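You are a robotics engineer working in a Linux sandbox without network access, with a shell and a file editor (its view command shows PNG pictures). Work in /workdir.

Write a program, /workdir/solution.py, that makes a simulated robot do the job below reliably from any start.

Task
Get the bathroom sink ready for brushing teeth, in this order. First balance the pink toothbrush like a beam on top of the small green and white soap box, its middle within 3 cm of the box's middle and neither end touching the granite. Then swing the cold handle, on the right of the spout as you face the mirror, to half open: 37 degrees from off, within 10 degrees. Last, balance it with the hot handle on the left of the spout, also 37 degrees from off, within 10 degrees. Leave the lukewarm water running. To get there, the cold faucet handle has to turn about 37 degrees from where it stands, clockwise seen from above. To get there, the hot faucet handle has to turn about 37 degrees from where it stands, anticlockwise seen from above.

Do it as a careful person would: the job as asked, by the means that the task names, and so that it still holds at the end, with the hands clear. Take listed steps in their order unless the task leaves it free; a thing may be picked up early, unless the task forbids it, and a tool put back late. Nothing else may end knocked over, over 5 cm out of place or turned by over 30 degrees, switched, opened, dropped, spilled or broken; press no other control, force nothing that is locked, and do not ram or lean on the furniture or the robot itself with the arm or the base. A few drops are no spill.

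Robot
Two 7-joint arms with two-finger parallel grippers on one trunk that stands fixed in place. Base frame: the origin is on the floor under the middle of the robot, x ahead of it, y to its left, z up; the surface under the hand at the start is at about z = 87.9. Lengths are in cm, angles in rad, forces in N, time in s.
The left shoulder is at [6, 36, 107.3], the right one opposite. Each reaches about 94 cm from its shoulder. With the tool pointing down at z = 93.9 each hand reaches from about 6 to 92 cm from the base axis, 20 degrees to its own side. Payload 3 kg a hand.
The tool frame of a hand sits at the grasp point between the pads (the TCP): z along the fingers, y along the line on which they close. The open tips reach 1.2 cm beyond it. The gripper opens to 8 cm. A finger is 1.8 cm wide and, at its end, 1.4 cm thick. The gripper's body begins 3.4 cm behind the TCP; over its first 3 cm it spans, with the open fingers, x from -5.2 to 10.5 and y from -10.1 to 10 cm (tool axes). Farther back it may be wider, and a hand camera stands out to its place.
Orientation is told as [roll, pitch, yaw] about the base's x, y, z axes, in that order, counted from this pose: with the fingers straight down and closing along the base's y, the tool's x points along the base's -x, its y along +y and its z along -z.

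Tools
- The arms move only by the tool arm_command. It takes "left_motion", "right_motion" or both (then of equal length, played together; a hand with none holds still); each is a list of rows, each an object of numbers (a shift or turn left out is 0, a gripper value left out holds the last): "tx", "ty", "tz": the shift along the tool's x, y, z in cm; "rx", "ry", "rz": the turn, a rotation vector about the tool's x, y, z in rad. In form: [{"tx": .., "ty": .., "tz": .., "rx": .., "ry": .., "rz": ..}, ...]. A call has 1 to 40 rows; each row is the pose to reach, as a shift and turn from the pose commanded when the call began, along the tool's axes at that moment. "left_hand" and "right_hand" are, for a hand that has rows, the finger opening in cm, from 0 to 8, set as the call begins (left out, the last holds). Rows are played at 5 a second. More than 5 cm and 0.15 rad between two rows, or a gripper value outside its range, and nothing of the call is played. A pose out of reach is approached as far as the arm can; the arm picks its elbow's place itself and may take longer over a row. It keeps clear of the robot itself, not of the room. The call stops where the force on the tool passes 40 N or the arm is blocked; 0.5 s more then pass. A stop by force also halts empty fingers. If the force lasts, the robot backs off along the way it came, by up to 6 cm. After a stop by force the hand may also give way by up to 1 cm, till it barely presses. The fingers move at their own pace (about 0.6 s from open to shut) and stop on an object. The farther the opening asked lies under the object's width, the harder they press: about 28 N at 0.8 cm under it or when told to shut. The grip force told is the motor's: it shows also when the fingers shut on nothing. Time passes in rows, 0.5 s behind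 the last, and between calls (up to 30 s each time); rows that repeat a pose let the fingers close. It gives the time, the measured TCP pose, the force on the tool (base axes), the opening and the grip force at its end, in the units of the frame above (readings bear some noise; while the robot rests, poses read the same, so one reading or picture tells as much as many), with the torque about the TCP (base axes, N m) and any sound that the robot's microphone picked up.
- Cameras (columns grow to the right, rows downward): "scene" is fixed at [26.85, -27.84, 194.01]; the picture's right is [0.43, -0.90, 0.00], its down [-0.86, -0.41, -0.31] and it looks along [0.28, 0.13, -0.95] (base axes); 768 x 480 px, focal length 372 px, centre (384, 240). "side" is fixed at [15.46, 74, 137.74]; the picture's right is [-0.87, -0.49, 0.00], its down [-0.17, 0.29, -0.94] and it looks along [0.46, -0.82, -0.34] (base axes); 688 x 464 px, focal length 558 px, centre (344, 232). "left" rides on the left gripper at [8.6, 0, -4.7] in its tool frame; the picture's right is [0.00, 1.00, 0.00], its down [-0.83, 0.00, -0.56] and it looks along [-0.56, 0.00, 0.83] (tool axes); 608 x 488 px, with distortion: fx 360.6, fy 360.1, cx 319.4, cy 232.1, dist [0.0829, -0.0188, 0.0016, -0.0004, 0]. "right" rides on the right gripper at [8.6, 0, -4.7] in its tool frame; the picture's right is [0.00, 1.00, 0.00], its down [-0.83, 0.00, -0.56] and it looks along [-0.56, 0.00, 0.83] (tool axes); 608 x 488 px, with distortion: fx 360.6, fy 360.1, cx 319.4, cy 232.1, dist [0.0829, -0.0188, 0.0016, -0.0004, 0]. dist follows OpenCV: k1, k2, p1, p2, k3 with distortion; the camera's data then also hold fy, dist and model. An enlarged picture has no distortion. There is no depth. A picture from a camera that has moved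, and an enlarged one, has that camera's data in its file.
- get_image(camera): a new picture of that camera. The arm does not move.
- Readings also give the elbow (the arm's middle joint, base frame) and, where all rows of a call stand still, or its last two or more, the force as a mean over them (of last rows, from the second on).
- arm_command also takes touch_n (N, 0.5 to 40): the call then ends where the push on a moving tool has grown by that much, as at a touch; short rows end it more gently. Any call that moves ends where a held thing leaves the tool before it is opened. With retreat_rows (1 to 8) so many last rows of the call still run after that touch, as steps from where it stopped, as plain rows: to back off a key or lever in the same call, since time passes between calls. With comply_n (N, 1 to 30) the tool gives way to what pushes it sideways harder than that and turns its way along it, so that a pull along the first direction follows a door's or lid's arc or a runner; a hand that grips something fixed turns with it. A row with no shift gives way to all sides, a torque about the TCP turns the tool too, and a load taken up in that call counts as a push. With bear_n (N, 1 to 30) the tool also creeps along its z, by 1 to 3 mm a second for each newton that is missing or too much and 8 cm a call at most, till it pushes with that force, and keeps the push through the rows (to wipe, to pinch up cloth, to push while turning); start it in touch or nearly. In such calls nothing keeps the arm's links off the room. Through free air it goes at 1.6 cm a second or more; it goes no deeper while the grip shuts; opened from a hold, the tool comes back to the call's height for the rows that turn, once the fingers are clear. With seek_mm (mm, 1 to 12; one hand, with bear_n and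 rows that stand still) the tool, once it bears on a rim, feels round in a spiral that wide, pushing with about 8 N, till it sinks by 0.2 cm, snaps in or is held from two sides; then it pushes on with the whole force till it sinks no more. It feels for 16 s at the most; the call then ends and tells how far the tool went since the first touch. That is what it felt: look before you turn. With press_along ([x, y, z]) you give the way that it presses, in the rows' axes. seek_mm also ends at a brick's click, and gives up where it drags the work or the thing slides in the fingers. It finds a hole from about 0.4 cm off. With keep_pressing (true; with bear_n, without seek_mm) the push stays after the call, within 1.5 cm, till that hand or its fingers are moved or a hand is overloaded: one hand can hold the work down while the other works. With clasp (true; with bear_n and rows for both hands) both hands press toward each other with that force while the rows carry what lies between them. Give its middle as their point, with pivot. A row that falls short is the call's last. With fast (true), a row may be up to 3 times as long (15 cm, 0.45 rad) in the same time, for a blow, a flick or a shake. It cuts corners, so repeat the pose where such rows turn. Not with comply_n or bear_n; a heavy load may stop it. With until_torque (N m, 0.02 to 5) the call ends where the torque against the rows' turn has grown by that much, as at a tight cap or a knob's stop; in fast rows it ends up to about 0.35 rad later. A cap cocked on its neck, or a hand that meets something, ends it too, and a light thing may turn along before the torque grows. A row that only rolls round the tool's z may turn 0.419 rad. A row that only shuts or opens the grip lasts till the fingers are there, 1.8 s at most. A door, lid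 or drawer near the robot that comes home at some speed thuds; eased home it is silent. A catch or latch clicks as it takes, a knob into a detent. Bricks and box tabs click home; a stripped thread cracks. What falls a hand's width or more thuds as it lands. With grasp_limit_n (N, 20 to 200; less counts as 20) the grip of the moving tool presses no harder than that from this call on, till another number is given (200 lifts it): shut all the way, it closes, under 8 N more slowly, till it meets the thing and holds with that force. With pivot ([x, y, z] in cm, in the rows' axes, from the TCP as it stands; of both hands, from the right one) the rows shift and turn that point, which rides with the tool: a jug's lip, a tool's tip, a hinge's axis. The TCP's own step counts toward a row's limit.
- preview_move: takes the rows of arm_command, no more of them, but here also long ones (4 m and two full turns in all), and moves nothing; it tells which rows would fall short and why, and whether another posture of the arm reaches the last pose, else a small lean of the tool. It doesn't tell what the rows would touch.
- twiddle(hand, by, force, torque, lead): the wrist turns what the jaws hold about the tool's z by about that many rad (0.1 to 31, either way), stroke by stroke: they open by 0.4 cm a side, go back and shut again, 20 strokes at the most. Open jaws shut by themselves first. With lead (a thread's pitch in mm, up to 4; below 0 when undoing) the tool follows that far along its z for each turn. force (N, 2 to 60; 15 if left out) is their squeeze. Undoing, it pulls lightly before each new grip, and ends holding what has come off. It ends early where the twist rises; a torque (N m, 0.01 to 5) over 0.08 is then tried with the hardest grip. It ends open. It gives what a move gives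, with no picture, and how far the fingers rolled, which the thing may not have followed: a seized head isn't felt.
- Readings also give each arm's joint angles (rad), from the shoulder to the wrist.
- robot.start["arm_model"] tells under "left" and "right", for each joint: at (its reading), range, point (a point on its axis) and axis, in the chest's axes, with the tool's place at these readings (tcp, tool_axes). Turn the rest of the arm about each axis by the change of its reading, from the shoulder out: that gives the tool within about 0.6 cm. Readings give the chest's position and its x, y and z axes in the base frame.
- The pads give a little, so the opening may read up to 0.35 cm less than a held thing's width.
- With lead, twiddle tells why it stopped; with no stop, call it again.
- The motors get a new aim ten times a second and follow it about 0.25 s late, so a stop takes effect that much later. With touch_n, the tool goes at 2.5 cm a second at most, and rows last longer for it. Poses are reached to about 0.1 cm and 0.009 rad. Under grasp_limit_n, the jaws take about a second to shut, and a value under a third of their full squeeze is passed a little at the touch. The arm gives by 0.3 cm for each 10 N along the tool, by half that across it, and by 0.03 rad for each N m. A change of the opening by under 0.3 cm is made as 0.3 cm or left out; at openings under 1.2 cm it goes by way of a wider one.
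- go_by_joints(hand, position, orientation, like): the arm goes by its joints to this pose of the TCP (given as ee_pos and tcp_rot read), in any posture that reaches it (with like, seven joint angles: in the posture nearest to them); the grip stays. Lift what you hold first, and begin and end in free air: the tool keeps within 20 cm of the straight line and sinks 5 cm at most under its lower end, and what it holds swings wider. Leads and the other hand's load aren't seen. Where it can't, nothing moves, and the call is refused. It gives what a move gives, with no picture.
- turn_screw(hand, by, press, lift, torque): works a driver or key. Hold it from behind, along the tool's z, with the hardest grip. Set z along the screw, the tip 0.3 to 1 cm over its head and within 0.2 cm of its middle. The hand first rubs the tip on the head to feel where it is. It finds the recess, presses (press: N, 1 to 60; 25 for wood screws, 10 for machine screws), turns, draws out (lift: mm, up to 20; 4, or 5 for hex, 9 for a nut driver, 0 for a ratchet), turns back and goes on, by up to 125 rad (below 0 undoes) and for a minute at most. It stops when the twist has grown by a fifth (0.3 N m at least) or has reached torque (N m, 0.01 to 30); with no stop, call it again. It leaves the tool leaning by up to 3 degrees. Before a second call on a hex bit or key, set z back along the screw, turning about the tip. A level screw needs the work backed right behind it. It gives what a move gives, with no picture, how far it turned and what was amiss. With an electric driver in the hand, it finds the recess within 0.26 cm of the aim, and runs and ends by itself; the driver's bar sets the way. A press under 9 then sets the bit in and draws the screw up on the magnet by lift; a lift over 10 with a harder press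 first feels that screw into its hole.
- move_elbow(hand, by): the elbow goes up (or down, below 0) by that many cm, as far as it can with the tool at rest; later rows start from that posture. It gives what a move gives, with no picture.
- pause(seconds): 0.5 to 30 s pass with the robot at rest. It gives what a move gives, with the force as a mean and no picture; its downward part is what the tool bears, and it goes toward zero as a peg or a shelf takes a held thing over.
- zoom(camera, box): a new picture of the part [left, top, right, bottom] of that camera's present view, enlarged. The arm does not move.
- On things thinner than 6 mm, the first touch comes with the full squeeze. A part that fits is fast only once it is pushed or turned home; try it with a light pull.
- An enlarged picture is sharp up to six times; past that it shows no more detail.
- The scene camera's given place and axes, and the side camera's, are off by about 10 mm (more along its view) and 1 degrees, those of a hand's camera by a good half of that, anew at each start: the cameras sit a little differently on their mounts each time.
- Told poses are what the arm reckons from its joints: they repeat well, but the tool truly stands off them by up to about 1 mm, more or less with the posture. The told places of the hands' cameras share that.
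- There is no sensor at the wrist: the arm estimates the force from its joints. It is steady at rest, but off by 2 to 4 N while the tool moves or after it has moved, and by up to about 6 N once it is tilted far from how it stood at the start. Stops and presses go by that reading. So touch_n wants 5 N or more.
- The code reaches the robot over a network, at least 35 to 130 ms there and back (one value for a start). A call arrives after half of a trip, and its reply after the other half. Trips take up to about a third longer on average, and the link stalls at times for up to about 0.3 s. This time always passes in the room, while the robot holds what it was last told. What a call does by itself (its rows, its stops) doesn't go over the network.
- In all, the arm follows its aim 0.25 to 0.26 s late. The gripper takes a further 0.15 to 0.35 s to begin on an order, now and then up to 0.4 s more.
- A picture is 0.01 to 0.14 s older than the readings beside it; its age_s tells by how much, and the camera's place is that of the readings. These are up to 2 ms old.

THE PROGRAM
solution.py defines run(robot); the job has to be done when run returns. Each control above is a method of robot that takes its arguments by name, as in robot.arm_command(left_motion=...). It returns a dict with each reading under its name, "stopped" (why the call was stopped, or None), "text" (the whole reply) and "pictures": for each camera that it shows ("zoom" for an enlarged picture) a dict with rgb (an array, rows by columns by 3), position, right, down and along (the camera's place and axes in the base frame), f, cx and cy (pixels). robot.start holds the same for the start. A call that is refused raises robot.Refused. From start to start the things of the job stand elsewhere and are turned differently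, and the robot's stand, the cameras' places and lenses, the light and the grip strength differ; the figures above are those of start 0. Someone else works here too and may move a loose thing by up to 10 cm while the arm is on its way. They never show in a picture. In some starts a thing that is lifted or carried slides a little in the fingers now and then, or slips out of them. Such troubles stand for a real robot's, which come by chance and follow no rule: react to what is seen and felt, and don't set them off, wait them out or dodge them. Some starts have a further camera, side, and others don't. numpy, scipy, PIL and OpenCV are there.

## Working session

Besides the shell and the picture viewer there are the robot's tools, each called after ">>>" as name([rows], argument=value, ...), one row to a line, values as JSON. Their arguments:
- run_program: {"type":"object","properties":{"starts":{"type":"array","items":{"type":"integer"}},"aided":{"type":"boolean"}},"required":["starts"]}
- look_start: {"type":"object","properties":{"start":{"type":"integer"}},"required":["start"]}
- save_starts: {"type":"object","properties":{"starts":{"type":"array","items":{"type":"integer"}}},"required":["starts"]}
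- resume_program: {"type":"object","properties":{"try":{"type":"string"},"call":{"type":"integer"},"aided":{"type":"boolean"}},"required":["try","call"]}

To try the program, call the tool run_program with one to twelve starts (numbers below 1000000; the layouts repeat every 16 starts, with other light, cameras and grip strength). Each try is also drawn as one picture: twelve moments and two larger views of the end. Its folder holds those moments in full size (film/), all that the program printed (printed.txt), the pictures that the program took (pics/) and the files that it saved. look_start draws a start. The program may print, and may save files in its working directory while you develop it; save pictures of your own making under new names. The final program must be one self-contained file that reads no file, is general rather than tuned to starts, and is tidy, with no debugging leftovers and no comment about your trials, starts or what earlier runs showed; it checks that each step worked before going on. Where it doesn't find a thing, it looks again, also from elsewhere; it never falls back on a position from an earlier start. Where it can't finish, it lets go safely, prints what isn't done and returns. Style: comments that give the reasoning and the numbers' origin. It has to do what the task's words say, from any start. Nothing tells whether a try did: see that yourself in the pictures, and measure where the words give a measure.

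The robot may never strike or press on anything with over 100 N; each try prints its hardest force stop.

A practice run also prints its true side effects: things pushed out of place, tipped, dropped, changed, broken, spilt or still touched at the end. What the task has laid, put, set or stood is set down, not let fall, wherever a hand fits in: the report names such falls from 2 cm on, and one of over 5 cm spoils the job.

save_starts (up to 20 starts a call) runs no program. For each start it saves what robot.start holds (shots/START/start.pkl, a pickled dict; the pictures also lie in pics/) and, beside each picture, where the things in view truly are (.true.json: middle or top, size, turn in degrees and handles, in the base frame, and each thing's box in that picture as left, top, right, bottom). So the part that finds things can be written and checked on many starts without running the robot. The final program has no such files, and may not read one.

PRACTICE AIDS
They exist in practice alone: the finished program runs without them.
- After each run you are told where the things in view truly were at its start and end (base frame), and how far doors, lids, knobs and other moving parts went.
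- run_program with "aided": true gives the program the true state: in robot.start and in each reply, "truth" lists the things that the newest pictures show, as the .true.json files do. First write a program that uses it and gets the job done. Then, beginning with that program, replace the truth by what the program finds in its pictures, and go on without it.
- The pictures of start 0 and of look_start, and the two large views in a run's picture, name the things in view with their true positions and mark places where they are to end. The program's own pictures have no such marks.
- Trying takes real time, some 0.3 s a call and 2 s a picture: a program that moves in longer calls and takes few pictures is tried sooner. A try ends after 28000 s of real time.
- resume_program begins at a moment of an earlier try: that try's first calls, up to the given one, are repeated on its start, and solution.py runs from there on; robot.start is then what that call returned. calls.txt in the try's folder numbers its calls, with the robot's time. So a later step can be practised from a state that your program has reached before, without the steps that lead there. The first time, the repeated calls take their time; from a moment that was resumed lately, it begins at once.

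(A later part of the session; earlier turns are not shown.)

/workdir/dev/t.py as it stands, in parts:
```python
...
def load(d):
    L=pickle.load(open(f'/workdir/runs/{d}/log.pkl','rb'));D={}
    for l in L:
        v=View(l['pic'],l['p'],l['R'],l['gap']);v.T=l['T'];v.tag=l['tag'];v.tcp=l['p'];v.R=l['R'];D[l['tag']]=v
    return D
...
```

>>> run_program(starts=[52000,52001,52002,52003,52004,52005,52006,52007], aided=false)

```text
start 52000: the program ran to its end; ended at 230 s after 144 calls; force stops 0; side effects: none; picture: runs/022_start52000/film.png
truly, at the start (base frame, cm): pink toothbrush middle [45.1, -45.8, 88.6], turned 180.0 degrees; bar soap box middle [76.4, -39.8, 89.5], turned -61.0 degrees; cold faucet handle middle [77.7, 16.2, 94.4], turned to 0.0 degrees (shut 0.0, open 75.0); hot faucet handle middle [77.7, 28.9, 94.4], turned to 0.0 degrees (shut 0.0, open 75.0); orange washcloth middle [43.5, -17.3, 89.0], its own corners [[52.5, -7.1, 88.2], [50.9, -6.8, 88.7], [50.9, -6.5, 89.3], [52.6, -8.7, 89.7]], 27% lying open; bathroom spray trigger middle [64.4, 51.7, 108.7], turned to -0.0 degrees (shut 0.0, open 22.0); mini hair clip middle [60.0, -14.4, 88.4], turned -170.0 degrees; mini hair clip jaw middle [60.0, -14.0, 88.4], turned to -0.0 degrees (shut 0.0, open 55.0); mini hair clip jaw middle [56.5, -9.3, 88.4], turned to -0.0 degrees (shut 0.0, open 55.0); mini hair clip middle [56.9, -9.4, 88.4], turned -110.0 degrees; blue soap pump middle [74.7, 7.1, 107.2], slid to -0.0 (shut 0.0, open 1.3); tall plastic cup middle [71.5, -12.6, 96.3], turned -125.0 degrees; sink drain lift rod middle [80.9, 22.6, 95.1], slid to -0.0 (shut 0.0, open 2.4); bathroom spray middle [66.3, 55.0, 100.9], turned -30.0 degrees; blue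 soap bottle middle [75.2, 6.5, 96.1], turned -145.0 degrees; lilac soap pump middle [78.4, -2.1, 104.4], slid to -0.0 (shut 0.0, open 1.3)
truly, at the end (base frame, cm): pink toothbrush middle [74.9, -39.5, 91.8], turned 141.0 degrees; bar soap box middle [76.4, -39.8, 89.5], turned -61.0 degrees; cold faucet handle middle [77.0, 16.5, 94.4], turned to 40.3 degrees (shut 0.0, open 75.0); hot faucet handle middle [77.0, 28.6, 94.4], turned to 38.6 degrees (shut 0.0, open 75.0); bathroom spray trigger middle [64.4, 51.7, 108.7], turned to -0.0 degrees (shut 0.0, open 22.0); orange washcloth middle [43.5, -17.3, 89.0], its own corners [[52.5, -7.1, 88.2], [50.9, -6.8, 88.7], [50.9, -6.5, 89.3], [52.6, -8.7, 89.7]], 27% lying open; paper towel roll middle [63.4, -61.4, 102.3], turned 180.0 degrees
truly, parts that move: cold faucet handle turns from 0 (shut) to 75 (open) degrees: 0 at the start, 0 to 40.3 on the way, 40.3 at the end; hot faucet handle turns from 0 (shut) to 75 (open) degrees: 0 at the start, 0 to 38.6 on the way, 38.6 at the end; bathroom spray trigger turns from 0 (shut) to 22 (open) degrees: -0 at the start, -0 to -0 on the way, -0 at the end; mini hair clip jaw turns from 0 (shut) to 55 (open) degrees: -0 at the start, -0 to -0 on the way, -0 at the end; mini hair clip jaw turns from 0 (shut) to 55 (open) degrees: -0 at the start, -0 to -0 on the way, -0 at the end; blue soap pump slides from 0 (shut) to 13 (open) mm: -0 at the start, -0 to -0 on the way, -0 at the end; sink drain lift rod slides from 0 (shut) to 24 (open) mm: -0 at the start, -0 to -0 on the way, -0 at the end; lilac soap pump slides from 0 (shut) to 13 (open) mm: -0 at the start, -0 to -0 on the way, -0 at the end

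start 52001: the program ran to its end; ended at 175 s after 113 calls; force stops 0; side effects: none; picture: runs/022_start52001/film.png
truly, at the start (base frame, cm): pink toothbrush middle [44.5, -35.9, 88.6], turned 180.0 degrees; bar soap box middle [58.9, -34.6, 89.5], turned 98.0 degrees; cold faucet handle middle [72.7, 21.2, 94.4], turned to 0.0 degrees (shut 0.0, open 75.0); hot faucet handle middle [72.7, 34.0, 94.4], turned to 0.0 degrees (shut 0.0, open 75.0); tall plastic cup middle [66.5, -7.6, 96.3], turned -125.0 degrees; mini hair clip middle [55.0, -9.4, 88.4], turned -170.0 degrees; lilac soap pump middle [73.4, 2.9, 104.4], slid to -0.0 (shut 0.0, open 1.3); mini hair clip jaw middle [55.0, -9.0, 88.4], turned to -0.0 degrees (shut 0.0, open 55.0); mini hair clip jaw middle [51.5, -4.2, 88.4], turned to -0.0 degrees (shut 0.0, open 55.0); lilac soap bottle middle [74.0, 2.4, 94.7], turned -130.0 degrees; blue soap pump middle [69.8, 12.1, 107.2], slid to -0.0 (shut 0.0, open 1.3); orange washcloth middle [38.5, -12.3, 89.0], its own corners [[47.5, -2.1, 88.2], [45.9, -1.8, 88.7], [45.9, -1.5, 89.3], [47.6, -3.7, 89.7]], 27% lying open; bathroom spray trigger middle [59.4, 56.7, 108.7], turned to -0.0 degrees (shut 0.0, open 22.0); blue soap bottle middle [70.2, 11.5, 96.1], turned -145.0 degrees; paper towel roll middle [58.4, -56.4, 102.3], turned 180.0 degrees; bathroom spray middle [61.3, 60.0, 100.9], turned -30.0 degrees
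truly, at the end (base frame, cm): pink toothbrush middle [58.9, -34.7, 91.8], turned 180.0 degrees; bar soap box middle [58.9, -34.6, 89.5], turned 98.0 degrees; cold faucet handle middle [72.0, 21.5, 94.4], turned to 39.1 degrees (shut 0.0, open 75.0); hot faucet handle middle [72.0, 33.7, 94.4], turned to 38.7 degrees (shut 0.0, open 75.0); bathroom spray trigger middle [59.4, 56.7, 108.7], turned to -0.0 degrees (shut 0.0, open 22.0); paper towel roll middle [58.4, -56.4, 102.3], turned 180.0 degrees; orange washcloth middle [38.5, -12.3, 89.0], its own corners [[47.5, -2.1, 88.2], [45.9, -1.8, 88.7], [45.9, -1.5, 89.3], [47.6, -3.7, 89.7]], 27% lying open; blue soap pump middle [69.8, 12.1, 107.2], slid to -0.0 (shut 0.0, open 1.3)
truly, parts that move: cold faucet handle turns from 0 (shut) to 75 (open) degrees: 0 at the start, 0 to 39.1 on the way, 39.1 at the end; hot faucet handle turns from 0 (shut) to 75 (open) degrees: 0 at the start, 0 to 38.7 on the way, 38.7 at the end; lilac soap pump slides from 0 (shut) to 13 (open) mm: -0 at the start, -0 to -0 on the way, -0 at the end; mini hair clip jaw turns from 0 (shut) to 55 (open) degrees: -0 at the start, -0 to -0 on the way, -0 at the end; mini hair clip jaw turns from 0 (shut) to 55 (open) degrees: -0 at the start, -0 to -0 on the way, -0 at the end; blue soap pump slides from 0 (shut) to 13 (open) mm: -0 at the start, -0 to -0 on the way, -0 at the end; bathroom spray trigger turns from 0 (shut) to 22 (open) degrees: -0 at the start, -0 to -0 on the way, -0 at the end; sink drain lift rod slides from 0 (shut) to 24 (open) mm: -0 at the start, -0 to -0 on the way, -0 at the end

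start 52002: the program ran to its end; ended at 221 s after 144 calls; force stops 0; side effects: none; picture: runs/022_start52002/film.png
truly, at the start (base frame, cm): pink toothbrush middle [44.6, -37.9, 88.6], turned 180.0 degrees; bar soap box middle [66.7, -36.9, 89.5], turned -70.0 degrees; cold faucet handle middle [72.7, 11.2, 94.4], turned to 0.0 degrees (shut 0.0, open 75.0); hot faucet handle middle [72.7, 24.0, 94.4], turned to 0.0 degrees (shut 0.0, open 75.0); tall plastic cup middle [66.5, -17.6, 96.3], turned -125.0 degrees; blue soap pump middle [69.7, 2.1, 107.2], slid to -0.0 (shut 0.0, open 1.3); mini hair clip middle [55.0, -19.4, 88.4], turned -170.0 degrees; mini hair clip jaw middle [55.0, -19.0, 88.4], turned to -0.0 degrees (shut 0.0, open 55.0); sink drain lift rod middle [75.9, 17.6, 95.1], slid to -0.0 (shut 0.0, open 2.4); lilac soap pump middle [73.4, -7.1, 104.4], slid to -0.0 (shut 0.0, open 1.3); mini hair clip middle [51.9, -14.4, 88.4], turned -110.0 degrees; mini hair clip jaw middle [51.5, -14.2, 88.4], turned to -0.0 degrees (shut 0.0, open 55.0); bathroom spray middle [61.3, 50.0, 100.9], turned -30.0 degrees; orange washcloth middle [38.5, -22.3, 89.0], its own corners [[47.5, -12.1, 88.2], [45.9, -11.8, 88.7], [45.9, -11.5, 89.3], [47.6, -13.7, 89.7]], 27% lying open; blue soap bottle middle [70.2, 1.5, 96.1], turned -145.0 degrees; lilac soap bottle middle [74.0, -7.6, 94.7], turned -130.0 degrees
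truly, at the end (base frame, cm): pink toothbrush middle [66.8, -37.1, 91.8], turned -180.0 degrees; bar soap box middle [66.7, -36.9, 89.5], turned -70.0 degrees; cold faucet handle middle [72.1, 11.4, 94.4], turned to 35.3 degrees (shut 0.0, open 75.0); hot faucet handle middle [72.0, 23.7, 94.4], turned to 37.1 degrees (shut 0.0, open 75.0); wipes tub lid middle [50.7, 57.7, 109.4], turned to -0.0 degrees (shut 0.0, open 120.0); orange washcloth middle [38.5, -22.3, 89.0], its own corners [[47.5, -12.1, 88.2], [45.9, -11.8, 88.7], [45.9, -11.5, 89.3], [47.6, -13.7, 89.7]], 27% lying open; paper towel roll middle [58.4, -66.4, 102.3], turned 180.0 degrees; blue soap pump middle [69.7, 2.1, 107.2], slid to -0.0 (shut 0.0, open 1.3); wipes tub middle [50.8, 57.7, 98.4], turned -80.0 degrees
truly, parts that move: cold faucet handle turns from 0 (shut) to 75 (open) degrees: 0 at the start, 0 to 35.3 on the way, 35.3 at the end; hot faucet handle turns from 0 (shut) to 75 (open) degrees: 0 at the start, 0 to 37.1 on the way, 37.1 at the end; blue soap pump slides from 0 (shut) to 13 (open) mm: -0 at the start, -0 to -0 on the way, -0 at the end; mini hair clip jaw turns from 0 (shut) to 55 (open) degrees: -0 at the start, -0 to -0 on the way, -0 at the end; sink drain lift rod slides from 0 (shut) to 24 (open) mm: -0 at the start, -0 to -0 on the way, -0 at the end; lilac soap pump slides from 0 (shut) to 13 (open) mm: -0 at the start, -0 to -0 on the way, -0 at the end; mini hair clip jaw turns from 0 (shut) to 55 (open) degrees: -0 at the start, -0 to -0 on the way, -0 at the end; wipes tub lid turns from 0 (shut) to 120 (open) degrees: -0 at the start, -0 to -0 on the way, -0 at the end

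start 52003: the program ran to its end; ended at 176 s after 112 calls; force stops 0; side effects: none; picture: runs/022_start52003/film.png
truly, at the start (base frame, cm): pink toothbrush middle [41.7, -46.4, 88.6], turned -180.0 degrees; bar soap box middle [74.3, -40.7, 89.5], turned -30.0 degrees; cold faucet handle middle [77.7, 16.2, 94.4], turned to 0.0 degrees (shut 0.0, open 75.0); hot faucet handle middle [77.7, 29.0, 94.4], turned to 0.0 degrees (shut 0.0, open 75.0); tall plastic cup middle [71.5, -12.6, 96.3], turned -125.0 degrees; blue soap pump middle [74.7, 7.1, 107.2], slid to -0.0 (shut 0.0, open 1.3); mini hair clip middle [60.0, -14.4, 88.4], turned -170.0 degrees; mini hair clip jaw middle [60.0, -14.0, 88.4], turned to -0.0 degrees (shut 0.0, open 55.0); lilac soap pump middle [78.4, -2.1, 104.4], slid to -0.0 (shut 0.0, open 1.3); mini hair clip middle [56.9, -9.4, 88.4], turned -110.0 degrees; mini hair clip jaw middle [56.5, -9.2, 88.4], turned to -0.0 degrees (shut 0.0, open 55.0); sink drain lift rod middle [80.9, 22.6, 95.1], slid to -0.0 (shut 0.0, open 2.4); orange washcloth middle [43.5, -17.2, 89.0], its own corners [[52.5, -7.1, 88.2], [50.9, -6.8, 88.7], [50.9, -6.5, 89.3], [52.6, -8.7, 89.7]], 27% lying open; blue soap bottle middle [75.2, 6.5, 96.1], turned -145.0 degrees; bathroom spray middle [66.2, 55.0, 100.9], turned -30.0 degrees; wipes tub lid middle [55.7, 62.7, 109.4], turned to -0.0 degrees (shut 0.0, open 120.0)
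truly, at the end (base frame, cm): pink toothbrush middle [73.6, -40.5, 91.8], turned -144.0 degrees; bar soap box middle [74.3, -40.7, 89.5], turned -30.0 degrees; cold faucet handle middle [77.0, 16.5, 94.4], turned to 39.5 degrees (shut 0.0, open 75.0); hot faucet handle middle [77.0, 28.7, 94.4], turned to 38.6 degrees (shut 0.0, open 75.0); bathroom spray trigger middle [64.3, 51.8, 108.7], turned to -0.0 degrees (shut 0.0, open 22.0); orange washcloth middle [43.5, -17.2, 89.0], its own corners [[52.5, -7.1, 88.2], [50.9, -6.8, 88.7], [50.9, -6.5, 89.3], [52.6, -8.7, 89.7]], 27% lying open; paper towel roll middle [63.4, -61.4, 102.3], turned -180.0 degrees; wipes tub lid middle [55.7, 62.7, 109.4], turned to -0.0 degrees (shut 0.0, open 120.0)
truly, parts that move: cold faucet handle turns from 0 (shut) to 75 (open) degrees: 0 at the start, 0 to 39.5 on the way, 39.5 at the end; hot faucet handle turns from 0 (shut) to 75 (open) degrees: 0 at the start, 0 to 38.6 on the way, 38.6 at the end; blue soap pump slides from 0 (shut) to 13 (open) mm: -0 at the start, -0 to -0 on the way, -0 at the end; mini hair clip jaw turns from 0 (shut) to 55 (open) degrees: -0 at the start, -0 to -0 on the way, -0 at the end; lilac soap pump slides from 0 (shut) to 13 (open) mm: -0 at the start, -0 to -0 on the way, -0 at the end; mini hair clip jaw turns from 0 (shut) to 55 (open) degrees: -0 at the start, -0 to -0 on the way, -0 at the end; sink drain lift rod slides from 0 (shut) to 24 (open) mm: -0 at the start, -0 to -0 on the way, -0 at the end; wipes tub lid turns from 0 (shut) to 120 (open) degrees: -0 at the start, -0 to -0 on the way, -0 at the end

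start 52004: the program ran to its end; ended at 182 s after 114 calls; force stops 0; side effects: none; picture: runs/022_start52004/film.png
truly, at the start (base frame, cm): pink toothbrush middle [42.8, -34.6, 88.6], turned 180.0 degrees; bar soap box middle [62.4, -35.5, 89.5], turned -172.0 degrees; cold faucet handle middle [77.7, 16.2, 94.4], turned to 0.0 degrees (shut 0.0, open 75.0); hot faucet handle middle [77.7, 28.9, 94.4], turned to 0.0 degrees (shut 0.0, open 75.0); tall plastic cup middle [71.5, -12.6, 96.3], turned -125.0 degrees; lilac soap pump middle [78.4, -2.1, 104.4], slid to -0.0 (shut 0.0, open 1.3); bathroom spray trigger middle [64.4, 51.7, 108.7], turned to -0.0 degrees (shut 0.0, open 22.0); blue soap pump middle [74.7, 7.1, 107.2], slid to -0.0 (shut 0.0, open 1.3); mini hair clip jaw middle [60.0, -14.0, 88.4], turned to -0.0 degrees (shut 0.0, open 55.0); mini hair clip middle [60.0, -14.4, 88.4], turned -170.0 degrees; mini hair clip middle [56.9, -9.4, 88.4], turned -110.0 degrees; mini hair clip jaw middle [56.5, -9.3, 88.4], turned to -0.0 degrees (shut 0.0, open 55.0); lilac soap bottle middle [79.0, -2.6, 94.7], turned -130.0 degrees; wipes tub lid middle [55.7, 62.7, 109.4], turned to -0.0 degrees (shut 0.0, open 120.0); bathroom spray middle [66.3, 55.0, 100.9], turned -30.0 degrees; blue soap bottle middle [75.2, 6.5, 96.1], turned -145.0 degrees
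truly, at the end (base frame, cm): pink toothbrush middle [62.5, -35.4, 91.8], turned 180.0 degrees; bar soap box middle [62.4, -35.5, 89.5], turned -172.0 degrees; cold faucet handle middle [77.0, 16.5, 94.4], turned to 37.2 degrees (shut 0.0, open 75.0); hot faucet handle middle [77.0, 28.6, 94.4], turned to 39.5 degrees (shut 0.0, open 75.0); bathroom spray trigger middle [64.4, 51.7, 108.7], turned to -0.0 degrees (shut 0.0, open 22.0); wipes tub lid middle [55.7, 62.7, 109.4], turned to -0.0 degrees (shut 0.0, open 120.0); orange washcloth middle [43.5, -17.3, 89.0], its own corners [[52.5, -7.1, 88.2], [50.9, -6.8, 88.7], [50.9, -6.5, 89.3], [52.6, -8.7, 89.7]], 27% lying open; wipes tub middle [55.8, 62.7, 98.4], turned -80.0 degrees
truly, parts that move: cold faucet handle turns from 0 (shut) to 75 (open) degrees: 0 at the start, 0 to 37.2 on the way, 37.2 at the end; hot faucet handle turns from 0 (shut) to 75 (open) degrees: 0 at the start, 0 to 39.5 on the way, 39.5 at the end; lilac soap pump slides from 0 (shut) to 13 (open) mm: -0 at the start, -0 to -0 on the way, -0 at the end; bathroom spray trigger turns from 0 (shut) to 22 (open) degrees: -0 at the start, -0 to -0 on the way, -0 at the end; blue soap pump slides from 0 (shut) to 13 (open) mm: -0 at the start, -0 to -0 on the way, -0 at the end; mini hair clip jaw turns from 0 (shut) to 55 (open) degrees: -0 at the start, -0 to -0 on the way, -0 at the end; mini hair clip jaw turns from 0 (shut) to 55 (open) degrees: -0 at the start, -0 to -0 on the way, -0 at the end; wipes tub lid turns from 0 (shut) to 120 (open) degrees: -0 at the start, -0 to -0 on the way, -0 at the end

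start 52005: the program ran to its end; ended at 178 s after 114 calls; force stops 0; side effects: none; picture: runs/022_start52005/film.png
truly, at the start (base frame, cm): pink toothbrush middle [40.4, -43.3, 88.6], turned -180.0 degrees; bar soap box middle [65.6, -51.2, 89.5], turned 171.0 degrees; cold faucet handle middle [67.7, 6.2, 94.4], turned to 0.0 degrees (shut 0.0, open 75.0); hot faucet handle middle [67.7, 19.0, 94.4], turned to 0.0 degrees (shut 0.0, open 75.0); tall plastic cup middle [61.5, -22.6, 96.3], turned -125.0 degrees; bathroom spray trigger middle [54.3, 41.8, 108.7], turned to -0.0 degrees (shut 0.0, open 22.0); lilac soap pump middle [68.4, -12.1, 104.4], slid to -0.0 (shut 0.0, open 1.3); sink drain lift rod middle [70.9, 12.6, 95.1], slid to -0.0 (shut 0.0, open 2.4); mini hair clip middle [50.0, -24.4, 88.4], turned -170.0 degrees; mini hair clip jaw middle [50.0, -24.0, 88.4], turned to -0.0 degrees (shut 0.0, open 55.0); bathroom spray middle [56.2, 45.0, 100.9], turned -30.0 degrees; lilac soap bottle middle [69.0, -12.6, 94.7], turned -130.0 degrees; blue soap pump middle [64.7, -2.9, 107.2], slid to -0.0 (shut 0.0, open 1.3); glass spray middle [67.4, 50.0, 102.3], turned -20.0 degrees; wipes tub lid middle [45.7, 52.7, 109.4], turned to -0.0 degrees (shut 0.0, open 120.0); orange washcloth middle [33.5, -27.2, 89.0], its own corners [[42.5, -17.1, 88.2], [40.9, -16.8, 88.7], [40.9, -16.5, 89.3], [42.6, -18.7, 89.7]], 27% lying open
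truly, at the end (base frame, cm): pink toothbrush middle [64.1, -51.3, 91.8], turned -144.0 degrees; bar soap box middle [65.6, -51.2, 89.5], turned 171.0 degrees; cold faucet handle middle [67.0, 6.5, 94.4], turned to 37.6 degrees (shut 0.0, open 75.0); hot faucet handle middle [67.0, 18.7, 94.4], turned to 40.2 degrees (shut 0.0, open 75.0); bathroom spray trigger middle [54.3, 41.8, 108.7], turned to -0.0 degrees (shut 0.0, open 22.0); wipes tub lid middle [45.7, 52.7, 109.4], turned to -0.0 degrees (shut 0.0, open 120.0); paper towel roll middle [53.4, -71.4, 102.3], turned -180.0 degrees; wipes tub middle [45.8, 52.7, 98.4], turned -80.0 degrees; glass spray trigger middle [66.1, 46.5, 111.5], turned to -0.0 degrees (shut 0.0, open 22.0); bathroom spray middle [56.2, 45.0, 100.9], turned -30.0 degrees; orange washcloth middle [33.5, -27.2, 89.0], its own corners [[42.5, -17.1, 88.2], [40.9, -16.8, 88.7], [40.9, -16.5, 89.3], [42.6, -18.7, 89.7]], 27% lying open; paper towel stand middle [53.4, -71.4, 104.0], turned -145.0 degrees; blue soap pump middle [64.7, -2.9, 107.2], slid to -0.0 (shut 0.0, open 1.3)
truly, parts that move: cold faucet handle turns from 0 (shut) to 75 (open) degrees: 0 at the start, 0 to 37.6 on the way, 37.6 at the end; hot faucet handle turns from 0 (shut) to 75 (open) degrees: 0 at the start, 0 to 40.2 on the way, 40.2 at the end; bathroom spray trigger turns from 0 (shut) to 22 (open) degrees: -0 at the start, -0 to -0 on the way, -0 at the end; lilac soap pump slides from 0 (shut) to 13 (open) mm: -0 at the start, -0 to -0 on the way, -0 at the end; sink drain lift rod slides from 0 (shut) to 24 (open) mm: -0 at the start, -0 to -0 on the way, -0 at the end; mini hair clip jaw turns from 0 (shut) to 55 (open) degrees: -0 at the start, -0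 to -0 on the way, -0 at the end; blue soap pump slides from 0 (shut) to 13 (open) mm: -0 at the start, -0 to -0 on the way, -0 at the end; wipes tub lid turns from 0 (shut) to 120 (open) degrees: -0 at the start, -0 to -0 on the way, -0 at the end

start 52006: the program ran to its end; ended at 176 s after 113 calls; force stops 0; side effects: none; picture: runs/022_start52006/film.png
truly, at the start (base frame, cm): pink toothbrush middle [33.1, -46.9, 88.6], turned 180.0 degrees; bar soap box middle [64.6, -41.7, 89.5], turned -60.0 degrees; cold faucet handle middle [67.7, 16.2, 94.4], turned to 0.0 degrees (shut 0.0, open 75.0); hot faucet handle middle [67.7, 29.0, 94.4], turned to 0.0 degrees (shut 0.0, open 75.0); tall plastic cup middle [61.5, -12.6, 96.3], turned -125.0 degrees; lilac soap pump middle [68.4, -2.1, 104.4], slid to -0.0 (shut 0.0, open 1.3); sink drain lift rod middle [70.9, 22.6, 95.1], slid to -0.0 (shut 0.0, open 2.4); blue soap pump middle [64.7, 7.1, 107.2], slid to -0.0 (shut 0.0, open 1.3); bathroom spray middle [56.3, 55.0, 100.9], turned -30.0 degrees; blue soap bottle middle [65.2, 6.5, 96.1], turned -145.0 degrees; mini hair clip middle [50.0, -14.4, 88.4], turned -170.0 degrees; mini hair clip jaw middle [50.0, -14.0, 88.4], turned to -0.0 degrees (shut 0.0, open 55.0); lilac soap bottle middle [69.0, -2.6, 94.7], turned -130.0 degrees; glass spray middle [67.4, 60.0, 102.3], turned -20.0 degrees; orange washcloth middle [33.5, -17.3, 89.0], its own corners [[42.5, -7.1, 88.2], [40.9, -6.8, 88.7], [40.9, -6.5, 89.3], [42.6, -8.7, 89.7]], 27% lying open; pop-up stopper middle [47.7, 23.0, 72.5], slid to 0.0 (shut 0.0, open 1.2)
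truly, at the end (base frame, cm): pink toothbrush middle [63.4, -41.8, 91.8], turned -156.0 degrees; bar soap box middle [64.6, -41.7, 89.5], turned -60.0 degrees; cold faucet handle middle [67.1, 16.4, 94.4], turned to 34.9 degrees (shut 0.0, open 75.0); hot faucet handle middle [67.0, 28.7, 94.4], turned to 38.5 degrees (shut 0.0, open 75.0); paper towel roll middle [53.4, -61.4, 102.3], turned 180.0 degrees; orange washcloth middle [33.5, -17.3, 89.0], its own corners [[42.5, -7.1, 88.2], [40.9, -6.8, 88.7], [40.9, -6.5, 89.3], [42.6, -8.7, 89.7]], 27% lying open; blue soap pump middle [64.7, 7.1, 107.2], slid to -0.0 (shut 0.0, open 1.3); bathroom spray middle [56.3, 55.0, 100.9], turned -30.0 degrees; mini hair clip middle [50.0, -14.4, 88.4], turned -170.0 degrees; paper towel stand middle [53.4, -61.4, 104.0], turned -145.0 degrees; mini hair clip jaw middle [50.0, -14.0, 88.4], turned to -0.0 degrees (shut 0.0, open 55.0); tall plastic cup middle [61.5, -12.6, 96.3], turned -125.0 degrees
truly, parts that move: cold faucet handle turns from 0 (shut) to 75 (open) degrees: 0 at the start, 0 to 34.9 on the way, 34.9 at the end; hot faucet handle turns from 0 (shut) to 75 (open) degrees: 0 at the start, 0 to 38.5 on the way, 38.5 at the end; lilac soap pump slides from 0 (shut) to 13 (open) mm: -0 at the start, -0 to -0 on the way, -0 at the end; sink drain lift rod slides from 0 (shut) to 24 (open) mm: -0 at the start, -0 to -0 on the way, -0 at the end; blue soap pump slides from 0 (shut) to 13 (open) mm: -0 at the start, -0 to -0 on the way, -0 at the end; mini hair clip jaw turns from 0 (shut) to 55 (open) degrees: -0 at the start, -0 to -0 on the way, -0 at the end; pop-up stopper slides from 0 (shut) to 12 (open) mm: 0 at the start, 0 to 0 on the way, 0 at the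 end; mini hair clip jaw turns from 0 (shut) to 55 (open) degrees: -0 at the start, -0 to -0 on the way, -0 at the end

start 52007: the program ran to its end; ended at 177 s after 114 calls; force stops 0; side effects: none; picture: runs/022_start52007/film.png
truly, at the start (base frame, cm): pink toothbrush middle [34.5, -48.0, 88.6], turned 180.0 degrees; bar soap box middle [62.3, -37.5, 89.5], turned 46.0 degrees; cold faucet handle middle [67.7, 16.2, 94.4], turned to 0.0 degrees (shut 0.0, open 75.0); hot faucet handle middle [67.7, 29.0, 94.4], turned to 0.0 degrees (shut 0.0, open 75.0); tall plastic cup middle [61.5, -12.6, 96.3], turned -125.0 degrees; lilac soap pump middle [68.4, -2.1, 104.4], slid to -0.0 (shut 0.0, open 1.3); blue soap pump middle [64.7, 7.1, 107.2], slid to -0.0 (shut 0.0, open 1.3); lilac soap bottle middle [69.0, -2.6, 94.7], turned -130.0 degrees; bathroom spray trigger middle [54.4, 51.8, 108.7], turned to -0.0 degrees (shut 0.0, open 22.0); blue soap bottle middle [65.2, 6.5, 96.1], turned -145.0 degrees; sink drain lift rod middle [70.9, 22.6, 95.1], slid to -0.0 (shut 0.0, open 2.4); orange washcloth middle [33.5, -17.3, 89.0], its own corners [[42.5, -7.1, 88.2], [40.9, -6.8, 88.7], [40.9, -6.5, 89.3], [42.6, -8.7, 89.7]], 27% lying open; bathroom spray middle [56.3, 55.0, 100.9], turned -30.0 degrees; pop-up stopper middle [47.7, 23.0, 72.5], slid to 0.0 (shut 0.0, open 1.2); glass spray middle [67.4, 60.0, 102.3], turned -20.0 degrees
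truly, at the end (base frame, cm): pink toothbrush middle [61.8, -37.4, 91.8], turned 180.0 degrees; bar soap box middle [62.3, -37.5, 89.5], turned 46.0 degrees; cold faucet handle middle [67.0, 16.5, 94.4], turned to 36.9 degrees (shut 0.0, open 75.0); hot faucet handle middle [67.1, 28.7, 94.4], turned to 36.0 degrees (shut 0.0, open 75.0); bathroom spray trigger middle [54.4, 51.8, 108.7], turned to -0.0 degrees (shut 0.0, open 22.0); blue soap pump middle [64.7, 7.1, 107.2], slid to -0.0 (shut 0.0, open 1.3); orange washcloth middle [33.5, -17.3, 89.0], its own corners [[42.5, -7.1, 88.2], [40.9, -6.8, 88.7], [40.9, -6.5, 89.3], [42.6, -8.7, 89.7]], 27% lying open; paper towel roll middle [53.4, -61.4, 102.3], turned 180.0 degrees; mini hair clip middle [50.0, -14.4, 88.4], turned -170.0 degrees; mini hair clip jaw middle [50.0, -14.0, 88.4], turned to -0.0 degrees (shut 0.0, open 55.0); tall plastic cup middle [61.5, -12.6, 96.3], turned -125.0 degrees; mini hair clip jaw middle [46.5, -9.2, 88.4], turned to -0.0 degrees (shut 0.0, open 55.0); mini hair clip middle [46.9, -9.4, 88.4], turned -110.0 degrees
truly, parts that move: cold faucet handle turns from 0 (shut) to 75 (open) degrees: 0 at the start, 0 to 36.9 on the way, 36.9 at the end; hot faucet handle turns from 0 (shut) to 75 (open) degrees: 0 at the start, 0 to 36 on the way, 36 at the end; lilac soap pump slides from 0 (shut) to 13 (open) mm: -0 at the start, -0 to -0 on the way, -0 at the end; blue soap pump slides from 0 (shut) to 13 (open) mm: -0 at the start, -0 to -0 on the way, -0 at the end; bathroom spray trigger turns from 0 (shut) to 22 (open) degrees: -0 at the start, -0 to -0 on the way, -0 at the end; sink drain lift rod slides from 0 (shut) to 24 (open) mm: -0 at the start, -0 to -0 on the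 way, -0 at the end; pop-up stopper slides from 0 (shut) to 12 (open) mm: 0 at the start, 0 to 0 on the way, 0 at the end; mini hair clip jaw turns from 0 (shut) to 55 (open) degrees: -0 at the start, -0 to -0 on the way, -0 at the end
```

View /workdir/runs/021_start1615/film.png

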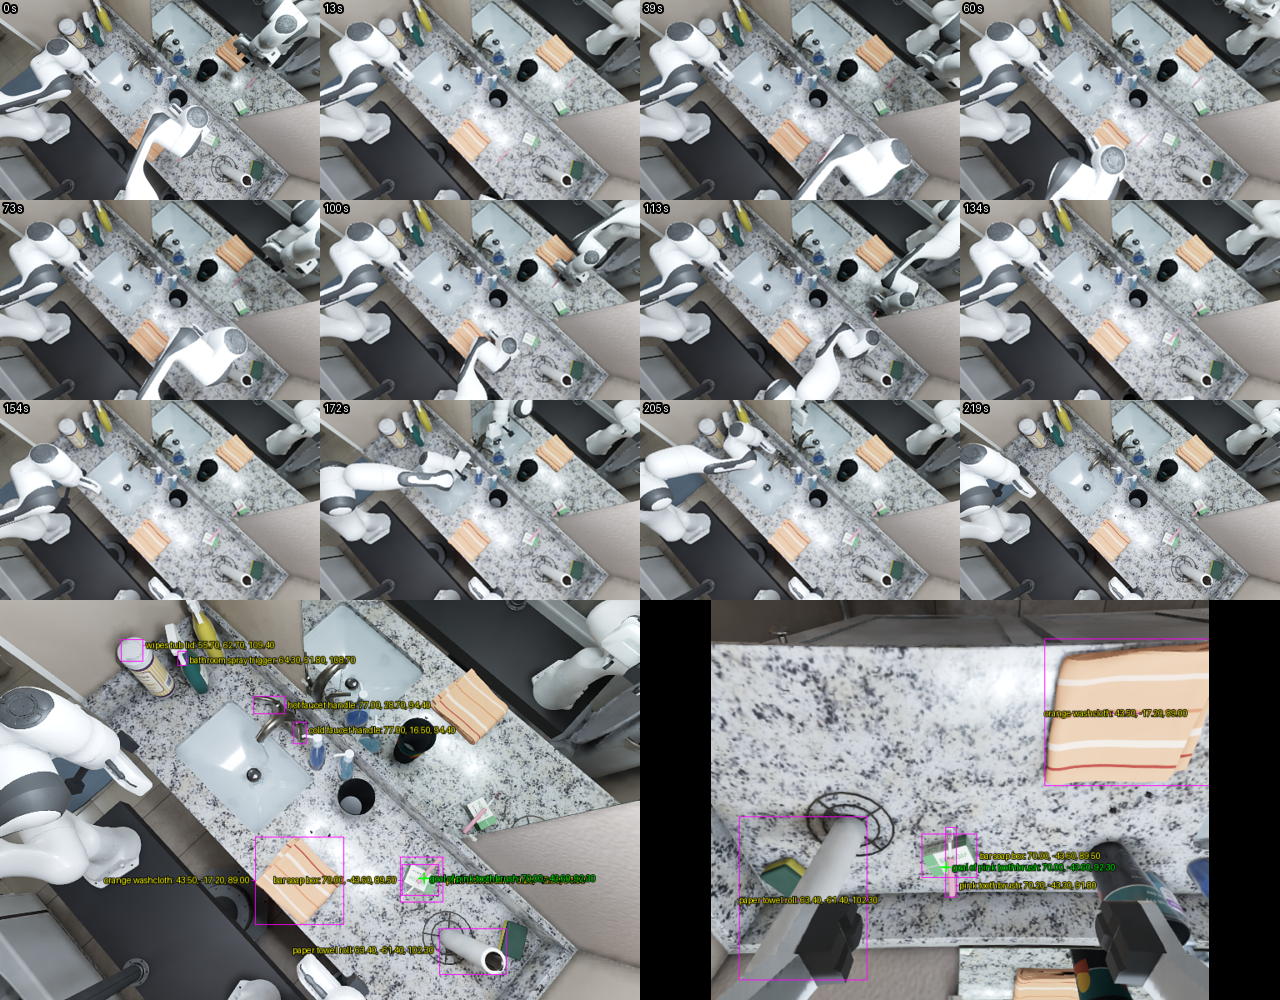

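```bash
cd /workdir; cat runs/021_start16*/printed.txt; sed -n 20,75p runs/021_start1615/calls.txt | cut -c1-170; ls runs/021_start1615 runs/021_start1615/pics
```

```text
20 21.2 s arm_command
21 21.3 s get_image
22 22.6 s arm_command
23 22.6 s get_image
24 31.6 s arm_command
25 31.6 s get_image
26 32.8 s arm_command
27 32.8 s get_image
28 39.1 s preview_move
29 40.9 s arm_command
30 53.7 s arm_command
31 53.7 s get_image
32 55.3 s arm_command
33 57.7 s arm_command
34 59.8 s arm_command
35 59.9 s get_image
36 61.0 s arm_command
37 61.1 s get_image
38 62.9 s arm_command
39 62.9 s get_image
40 64.1 s arm_command
41 64.1 s get_image
42 66.7 s arm_command
43 66.7 s get_image
44 67.9 s arm_command
45 67.9 s get_image
46 69.9 s arm_command
47 69.9 s get_image
48 71.1 s arm_command
49 71.1 s get_image
50 73.5 s arm_command
51 73.5 s get_image
52 74.6 s arm_command
53 74.7 s get_image
54 79.8 s arm_command
55 79.8 s get_image
56 81.1 s arm_command
57 81.2 s get_image
58 86.3 s preview_move
59 87.7 s arm_command
60 100.5 s arm_command
61 100.5 s get_image
62 102.9 s arm_command
63 104.6 s arm_command
64 104.7 s get_image
65 107.1 s arm_command
66 108.6 s arm_command
67 111.6 s arm_command
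68 111.6 s get_image
69 113.2 s arm_command
70 115.6 s arm_command
71 117.1 s arm_command
72 119.7 s arm_command
73 122.8 s arm_command
74 122.8 s get_image
75 124.0 s arm_command
runs/021_start1615:
calls.txt
film
film.png
pics
printed.txt
solution.py

runs/021_start1615/pics:
000_left.json
000_left.png
000_right.json
000_right.png
000_scene.json
000_scene.png
000_side.json
000_side.png
006_right.json
006_right.png
008_right.json
008_right.png
010_right.json
010_right.png
012_right.json
012_right.png
015_right.json
015_right.png
017_right.json
017_right.png
019_right.json
019_right.png
021_right.json
021_right.png
024_right.json
024_right.png
026_right.json
026_right.png
029_right.json
029_right.png
031_right.json
031_right.png
037_right.json
037_right.png
042_right.json
042_right.png
044_right.json
044_right.png
046_right.json
046_right.png
048_right.json
048_right.png
051_right.json
051_right.png
053_right.json
053_right.png
055_right.json
055_right.png
057_right.json
057_right.png
060_right.json
060_right.png
062_right.json
062_right.png
065_right.json
065_right.png
067_right.json
067_right.png
073_right.json
073_right.png
076_right.json
076_right.png
081_right.json
081_right.png
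089_right.json
089_right.png
091_right.json
091_right.png
093_right.json
093_right.png
096_right.json
096_right.png
098_right.json
098_right.png
100_right.json
100_right.png
102_right.json
102_right.png
105_right.json
105_right.png
107_right.json
107_right.png
109_right.json
109_right.png
113_left.json
113_left.png
115_left.json
115_left.png
117_left.json
117_left.png
119_left.json
119_left.png
122_left.json
122_left.png
124_left.json
124_left.png
126_left.json
126_left.png
128_left.json
128_left.png
131_left.json
131_left.png
133_left.json
133_left.png
147_left.json
147_left.png
149_left.json
149_left.png
162_left.json
162_left.png
164_left.json
164_left.png
```

```bash
cd /workdir; for r in runs/021_start1615 runs/022_start52000 runs/022_start52002; do echo $r; sed -n 27,40p $r/calls.txt | tr '\n' ';'; echo; ls $r/pics | grep right.png | tr '\n' ' '; echo; cat $r/printed.txt; done
python3 - <<'E'
import glob,json,cv2,numpy as np
rows=[]
for r in ['runs/021_start1615','runs/022_start52000','runs/022_start52002']:
    fs=[f for f in sorted(glob.glob(r+'/pics/*_right.png')) if '000_' not in f.split('/')[-1]]
    # first survey picture, the first close look, the same survey picture the second time round
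    pick=[fs[0],fs[12],fs[13]]
    ims=[]
    for f in pick:
        im=cv2.resize(cv2.imread(f),(456,366)); cv2.putText(im,r.split('_')[-1]+' '+f.split('/')[-1],(5,18),0,0.55,(0,0,255),2); ims.append(im)
        print(f, np.round(json.load(open(f[:-3]+'json'))['position'],1))
    rows.append(np.hstack(ims))
cv2.imwrite('/tmp/second_goes.png',np.vstack(rows))
E
```

```text
runs/021_start1615
27 32.8 s get_image;28 39.1 s preview_move;29 40.9 s arm_command;30 53.7 s arm_command;31 53.7 s get_image;32 55.3 s arm_command;33 57.7 s arm_command;34 59.8 s arm_command;35 59.9 s get_image;36 61.0 s arm_command;37 61.1 s get_image;38 62.9 s arm_command;39 62.9 s get_image;40 64.1 s arm_command;
000_right.png 006_right.png 008_right.png 010_right.png 012_right.png 015_right.png 017_right.png 019_right.png 021_right.png 024_right.png 026_right.png 029_right.png 031_right.png 037_right.png 042_right.png 044_right.png 046_right.png 048_right.png 051_right.png 053_right.png 055_right.png 057_right.png 060_right.png 062_right.png 065_right.png 067_right.png 073_right.png 076_right.png 081_right.png 089_right.png 091_right.png 093_right.png 096_right.png 098_right.png 100_right.png 102_right.png 105_right.png 107_right.png 109_right.png 
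runs/022_start52000
27 36.7 s arm_command;28 36.8 s get_image;29 43.0 s preview_move;30 44.8 s arm_command;31 57.6 s arm_command;32 57.7 s get_image;33 59.4 s arm_command;34 61.8 s arm_command;35 64.4 s arm_command;36 64.5 s get_image;37 65.7 s arm_command;38 65.8 s get_image;39 67.6 s arm_command;40 67.7 s get_image;
000_right.png 007_right.png 009_right.png 011_right.png 014_right.png 016_right.png 018_right.png 021_right.png 023_right.png 026_right.png 028_right.png 031_right.png 033_right.png 039_right.png 044_right.png 046_right.png 048_right.png 050_right.png 053_right.png 055_right.png 057_right.png 059_right.png 062_right.png 064_right.png 067_right.png 069_right.png 075_right.png 078_right.png 083_right.png 091_right.png 093_right.png 095_right.png 098_right.png 100_right.png 102_right.png 104_right.png 107_right.png 109_right.png 111_right.png 
runs/022_start52002
27 35.9 s arm_command;28 36.0 s get_image;29 41.6 s preview_move;30 43.5 s arm_command;31 56.3 s arm_command;32 56.3 s get_image;33 57.9 s arm_command;34 60.3 s arm_command;35 62.2 s arm_command;36 62.3 s get_image;37 63.5 s arm_command;38 63.5 s get_image;39 65.3 s arm_command;40 65.3 s get_image;
000_right.png 007_right.png 009_right.png 011_right.png 014_right.png 016_right.png 019_right.png 021_right.png 023_right.png 026_right.png 028_right.png 031_right.png 033_right.png 039_right.png 044_right.png 046_right.png 048_right.png 050_right.png 053_right.png 055_right.png 057_right.png 059_right.png 062_right.png 064_right.png 067_right.png 069_right.png 075_right.png 078_right.png 083_right.png 091_right.png 093_right.png 095_right.png 098_right.png 100_right.png 102_right.png 104_right.png 107_right.png 109_right.png 111_right.png 
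runs/021_start1615/pics/006_right.png [ 30.  -23.  131.9]
runs/021_start1615/pics/037_right.png [ 40.4 -38.6  99.5]
runs/021_start1615/pics/042_right.png [ 30.1 -19.  131.8]
runs/022_start52000/pics/007_right.png [ 30.  -20.6 131.8]
runs/022_start52000/pics/039_right.png [ 34.8 -45.5  97.7]
runs/022_start52000/pics/044_right.png [ 30.  -16.5 131.9]
runs/022_start52002/pics/007_right.png [ 29.9 -24.6 131.7]
runs/022_start52002/pics/039_right.png [ 36.5 -38.   99.6]
runs/022_start52002/pics/044_right.png [ 29.9 -20.6 131.8]
```

View /tmp/second_goes.png

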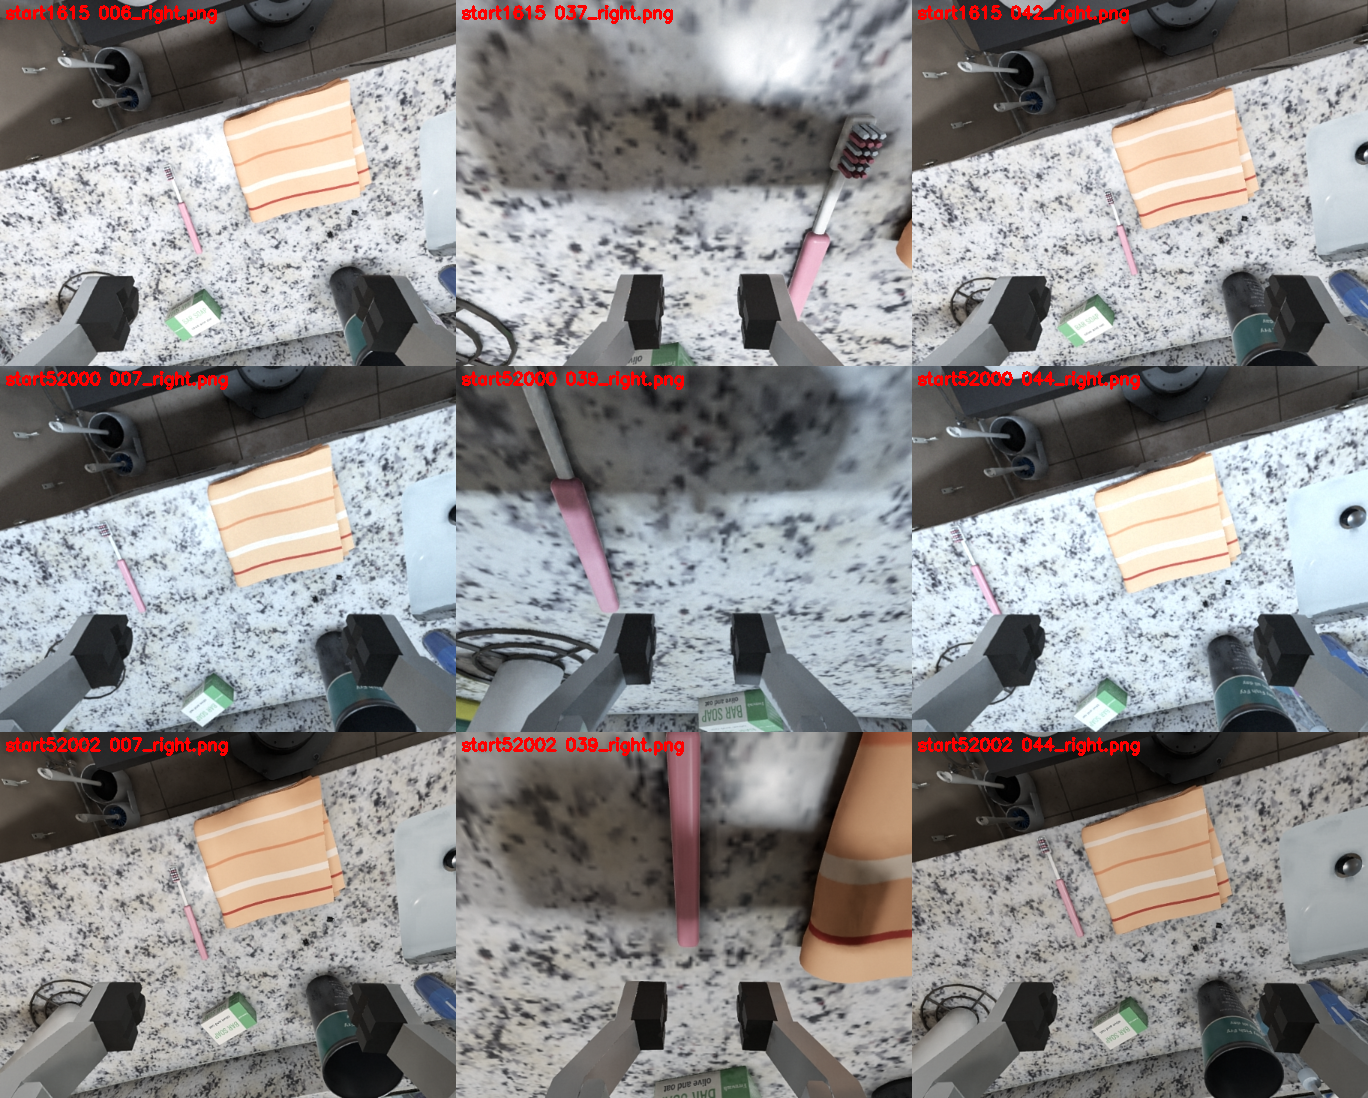

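```bash
cd /workdir; md5sum solution.py runs/021_start1608/solution.py runs/022_start52007/solution.py; cat runs/021_*/printed.txt runs/022_*/printed.txt | wc -c
python3 - <<'E'
import numpy as np,glob,cv2
d={1608:((63.8,-37.2),(65,-37.1)),1609:((67.1,-37.4),(67,-37.6)),1610:((66,-33.7),(66,-33.6)),1611:((70.3,-29.4),(70.4,-29.3)),1612:((69.7,-38),(71.3,-37.9)),1613:((62.6,-19.6),(62.5,-19.5)),1614:((63.2,-57.5),(63.5,-57.5)),1615:((70.2,-43.3),(70,-43.6)),
52000:((74.9,-39.5),(76.4,-39.8)),52001:((58.9,-34.7),(58.9,-34.6)),52002:((66.8,-37.1),(66.7,-36.9)),52003:((73.6,-40.5),(74.3,-40.7)),52004:((62.5,-35.4),(62.4,-35.5)),52005:((64.1,-51.3),(65.6,-51.2)),52006:((63.4,-41.8),(64.6,-41.7)),52007:((61.8,-37.4),(62.3,-37.5))}
h=[np.hypot(*np.subtract(*v)) for v in d.values()]
print('max sideways',max(h),'max 3-D',np.hypot(max(h),2.3))
ims=[]
for r in ['runs/022_start52000','runs/021_start1612','runs/022_start52005']:
    f=sorted(glob.glob(r+'/pics/*_right.png'))[-1]
    im=cv2.imread(f); cv2.putText(im,r.split('_')[-1],(5,20),0,0.7,(0,0,255),2); ims.append(im)
cv2.imwrite('/tmp/ends.png',np.hstack(ims))
E
```

```text
6324ada119bd4f9e24285d1e0bba00ef  solution.py
6324ada119bd4f9e24285d1e0bba00ef  runs/021_start1608/solution.py
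6324ada119bd4f9e24285d1e0bba00ef  runs/022_start52007/solution.py
0
max sideways 1.603121954188134 max 3-D 2.803569153775234
```

View /tmp/ends.png

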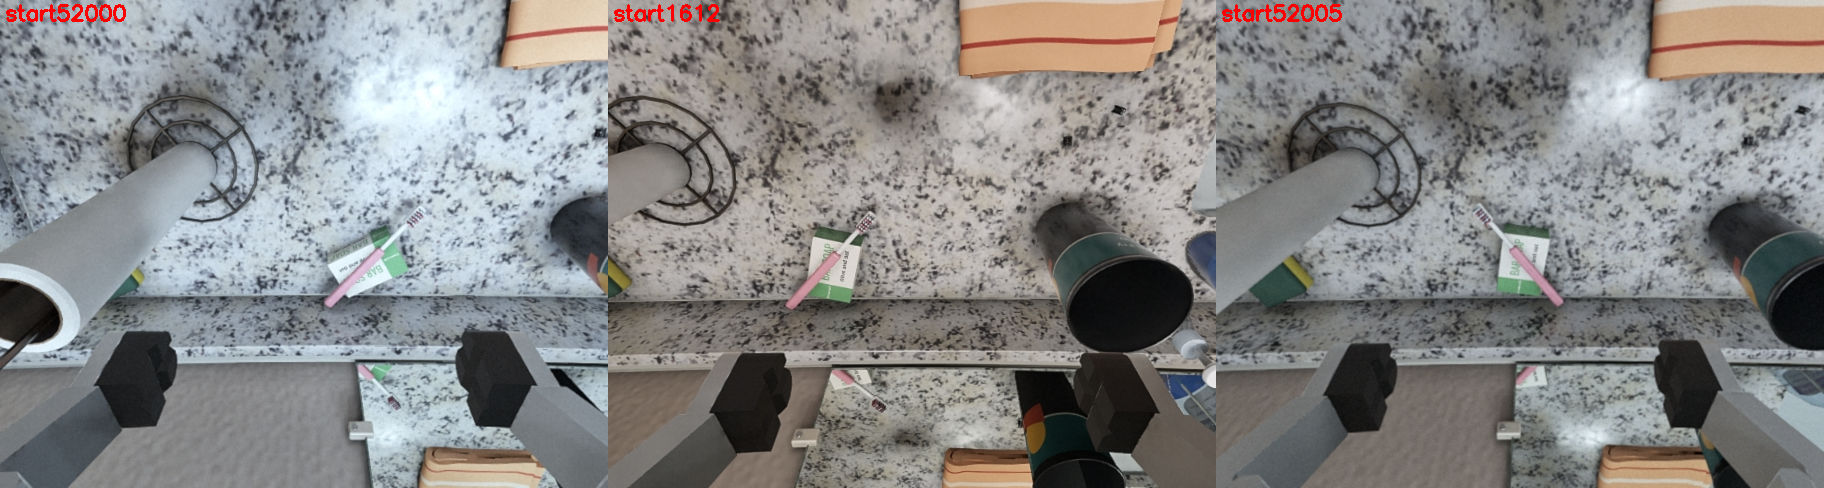

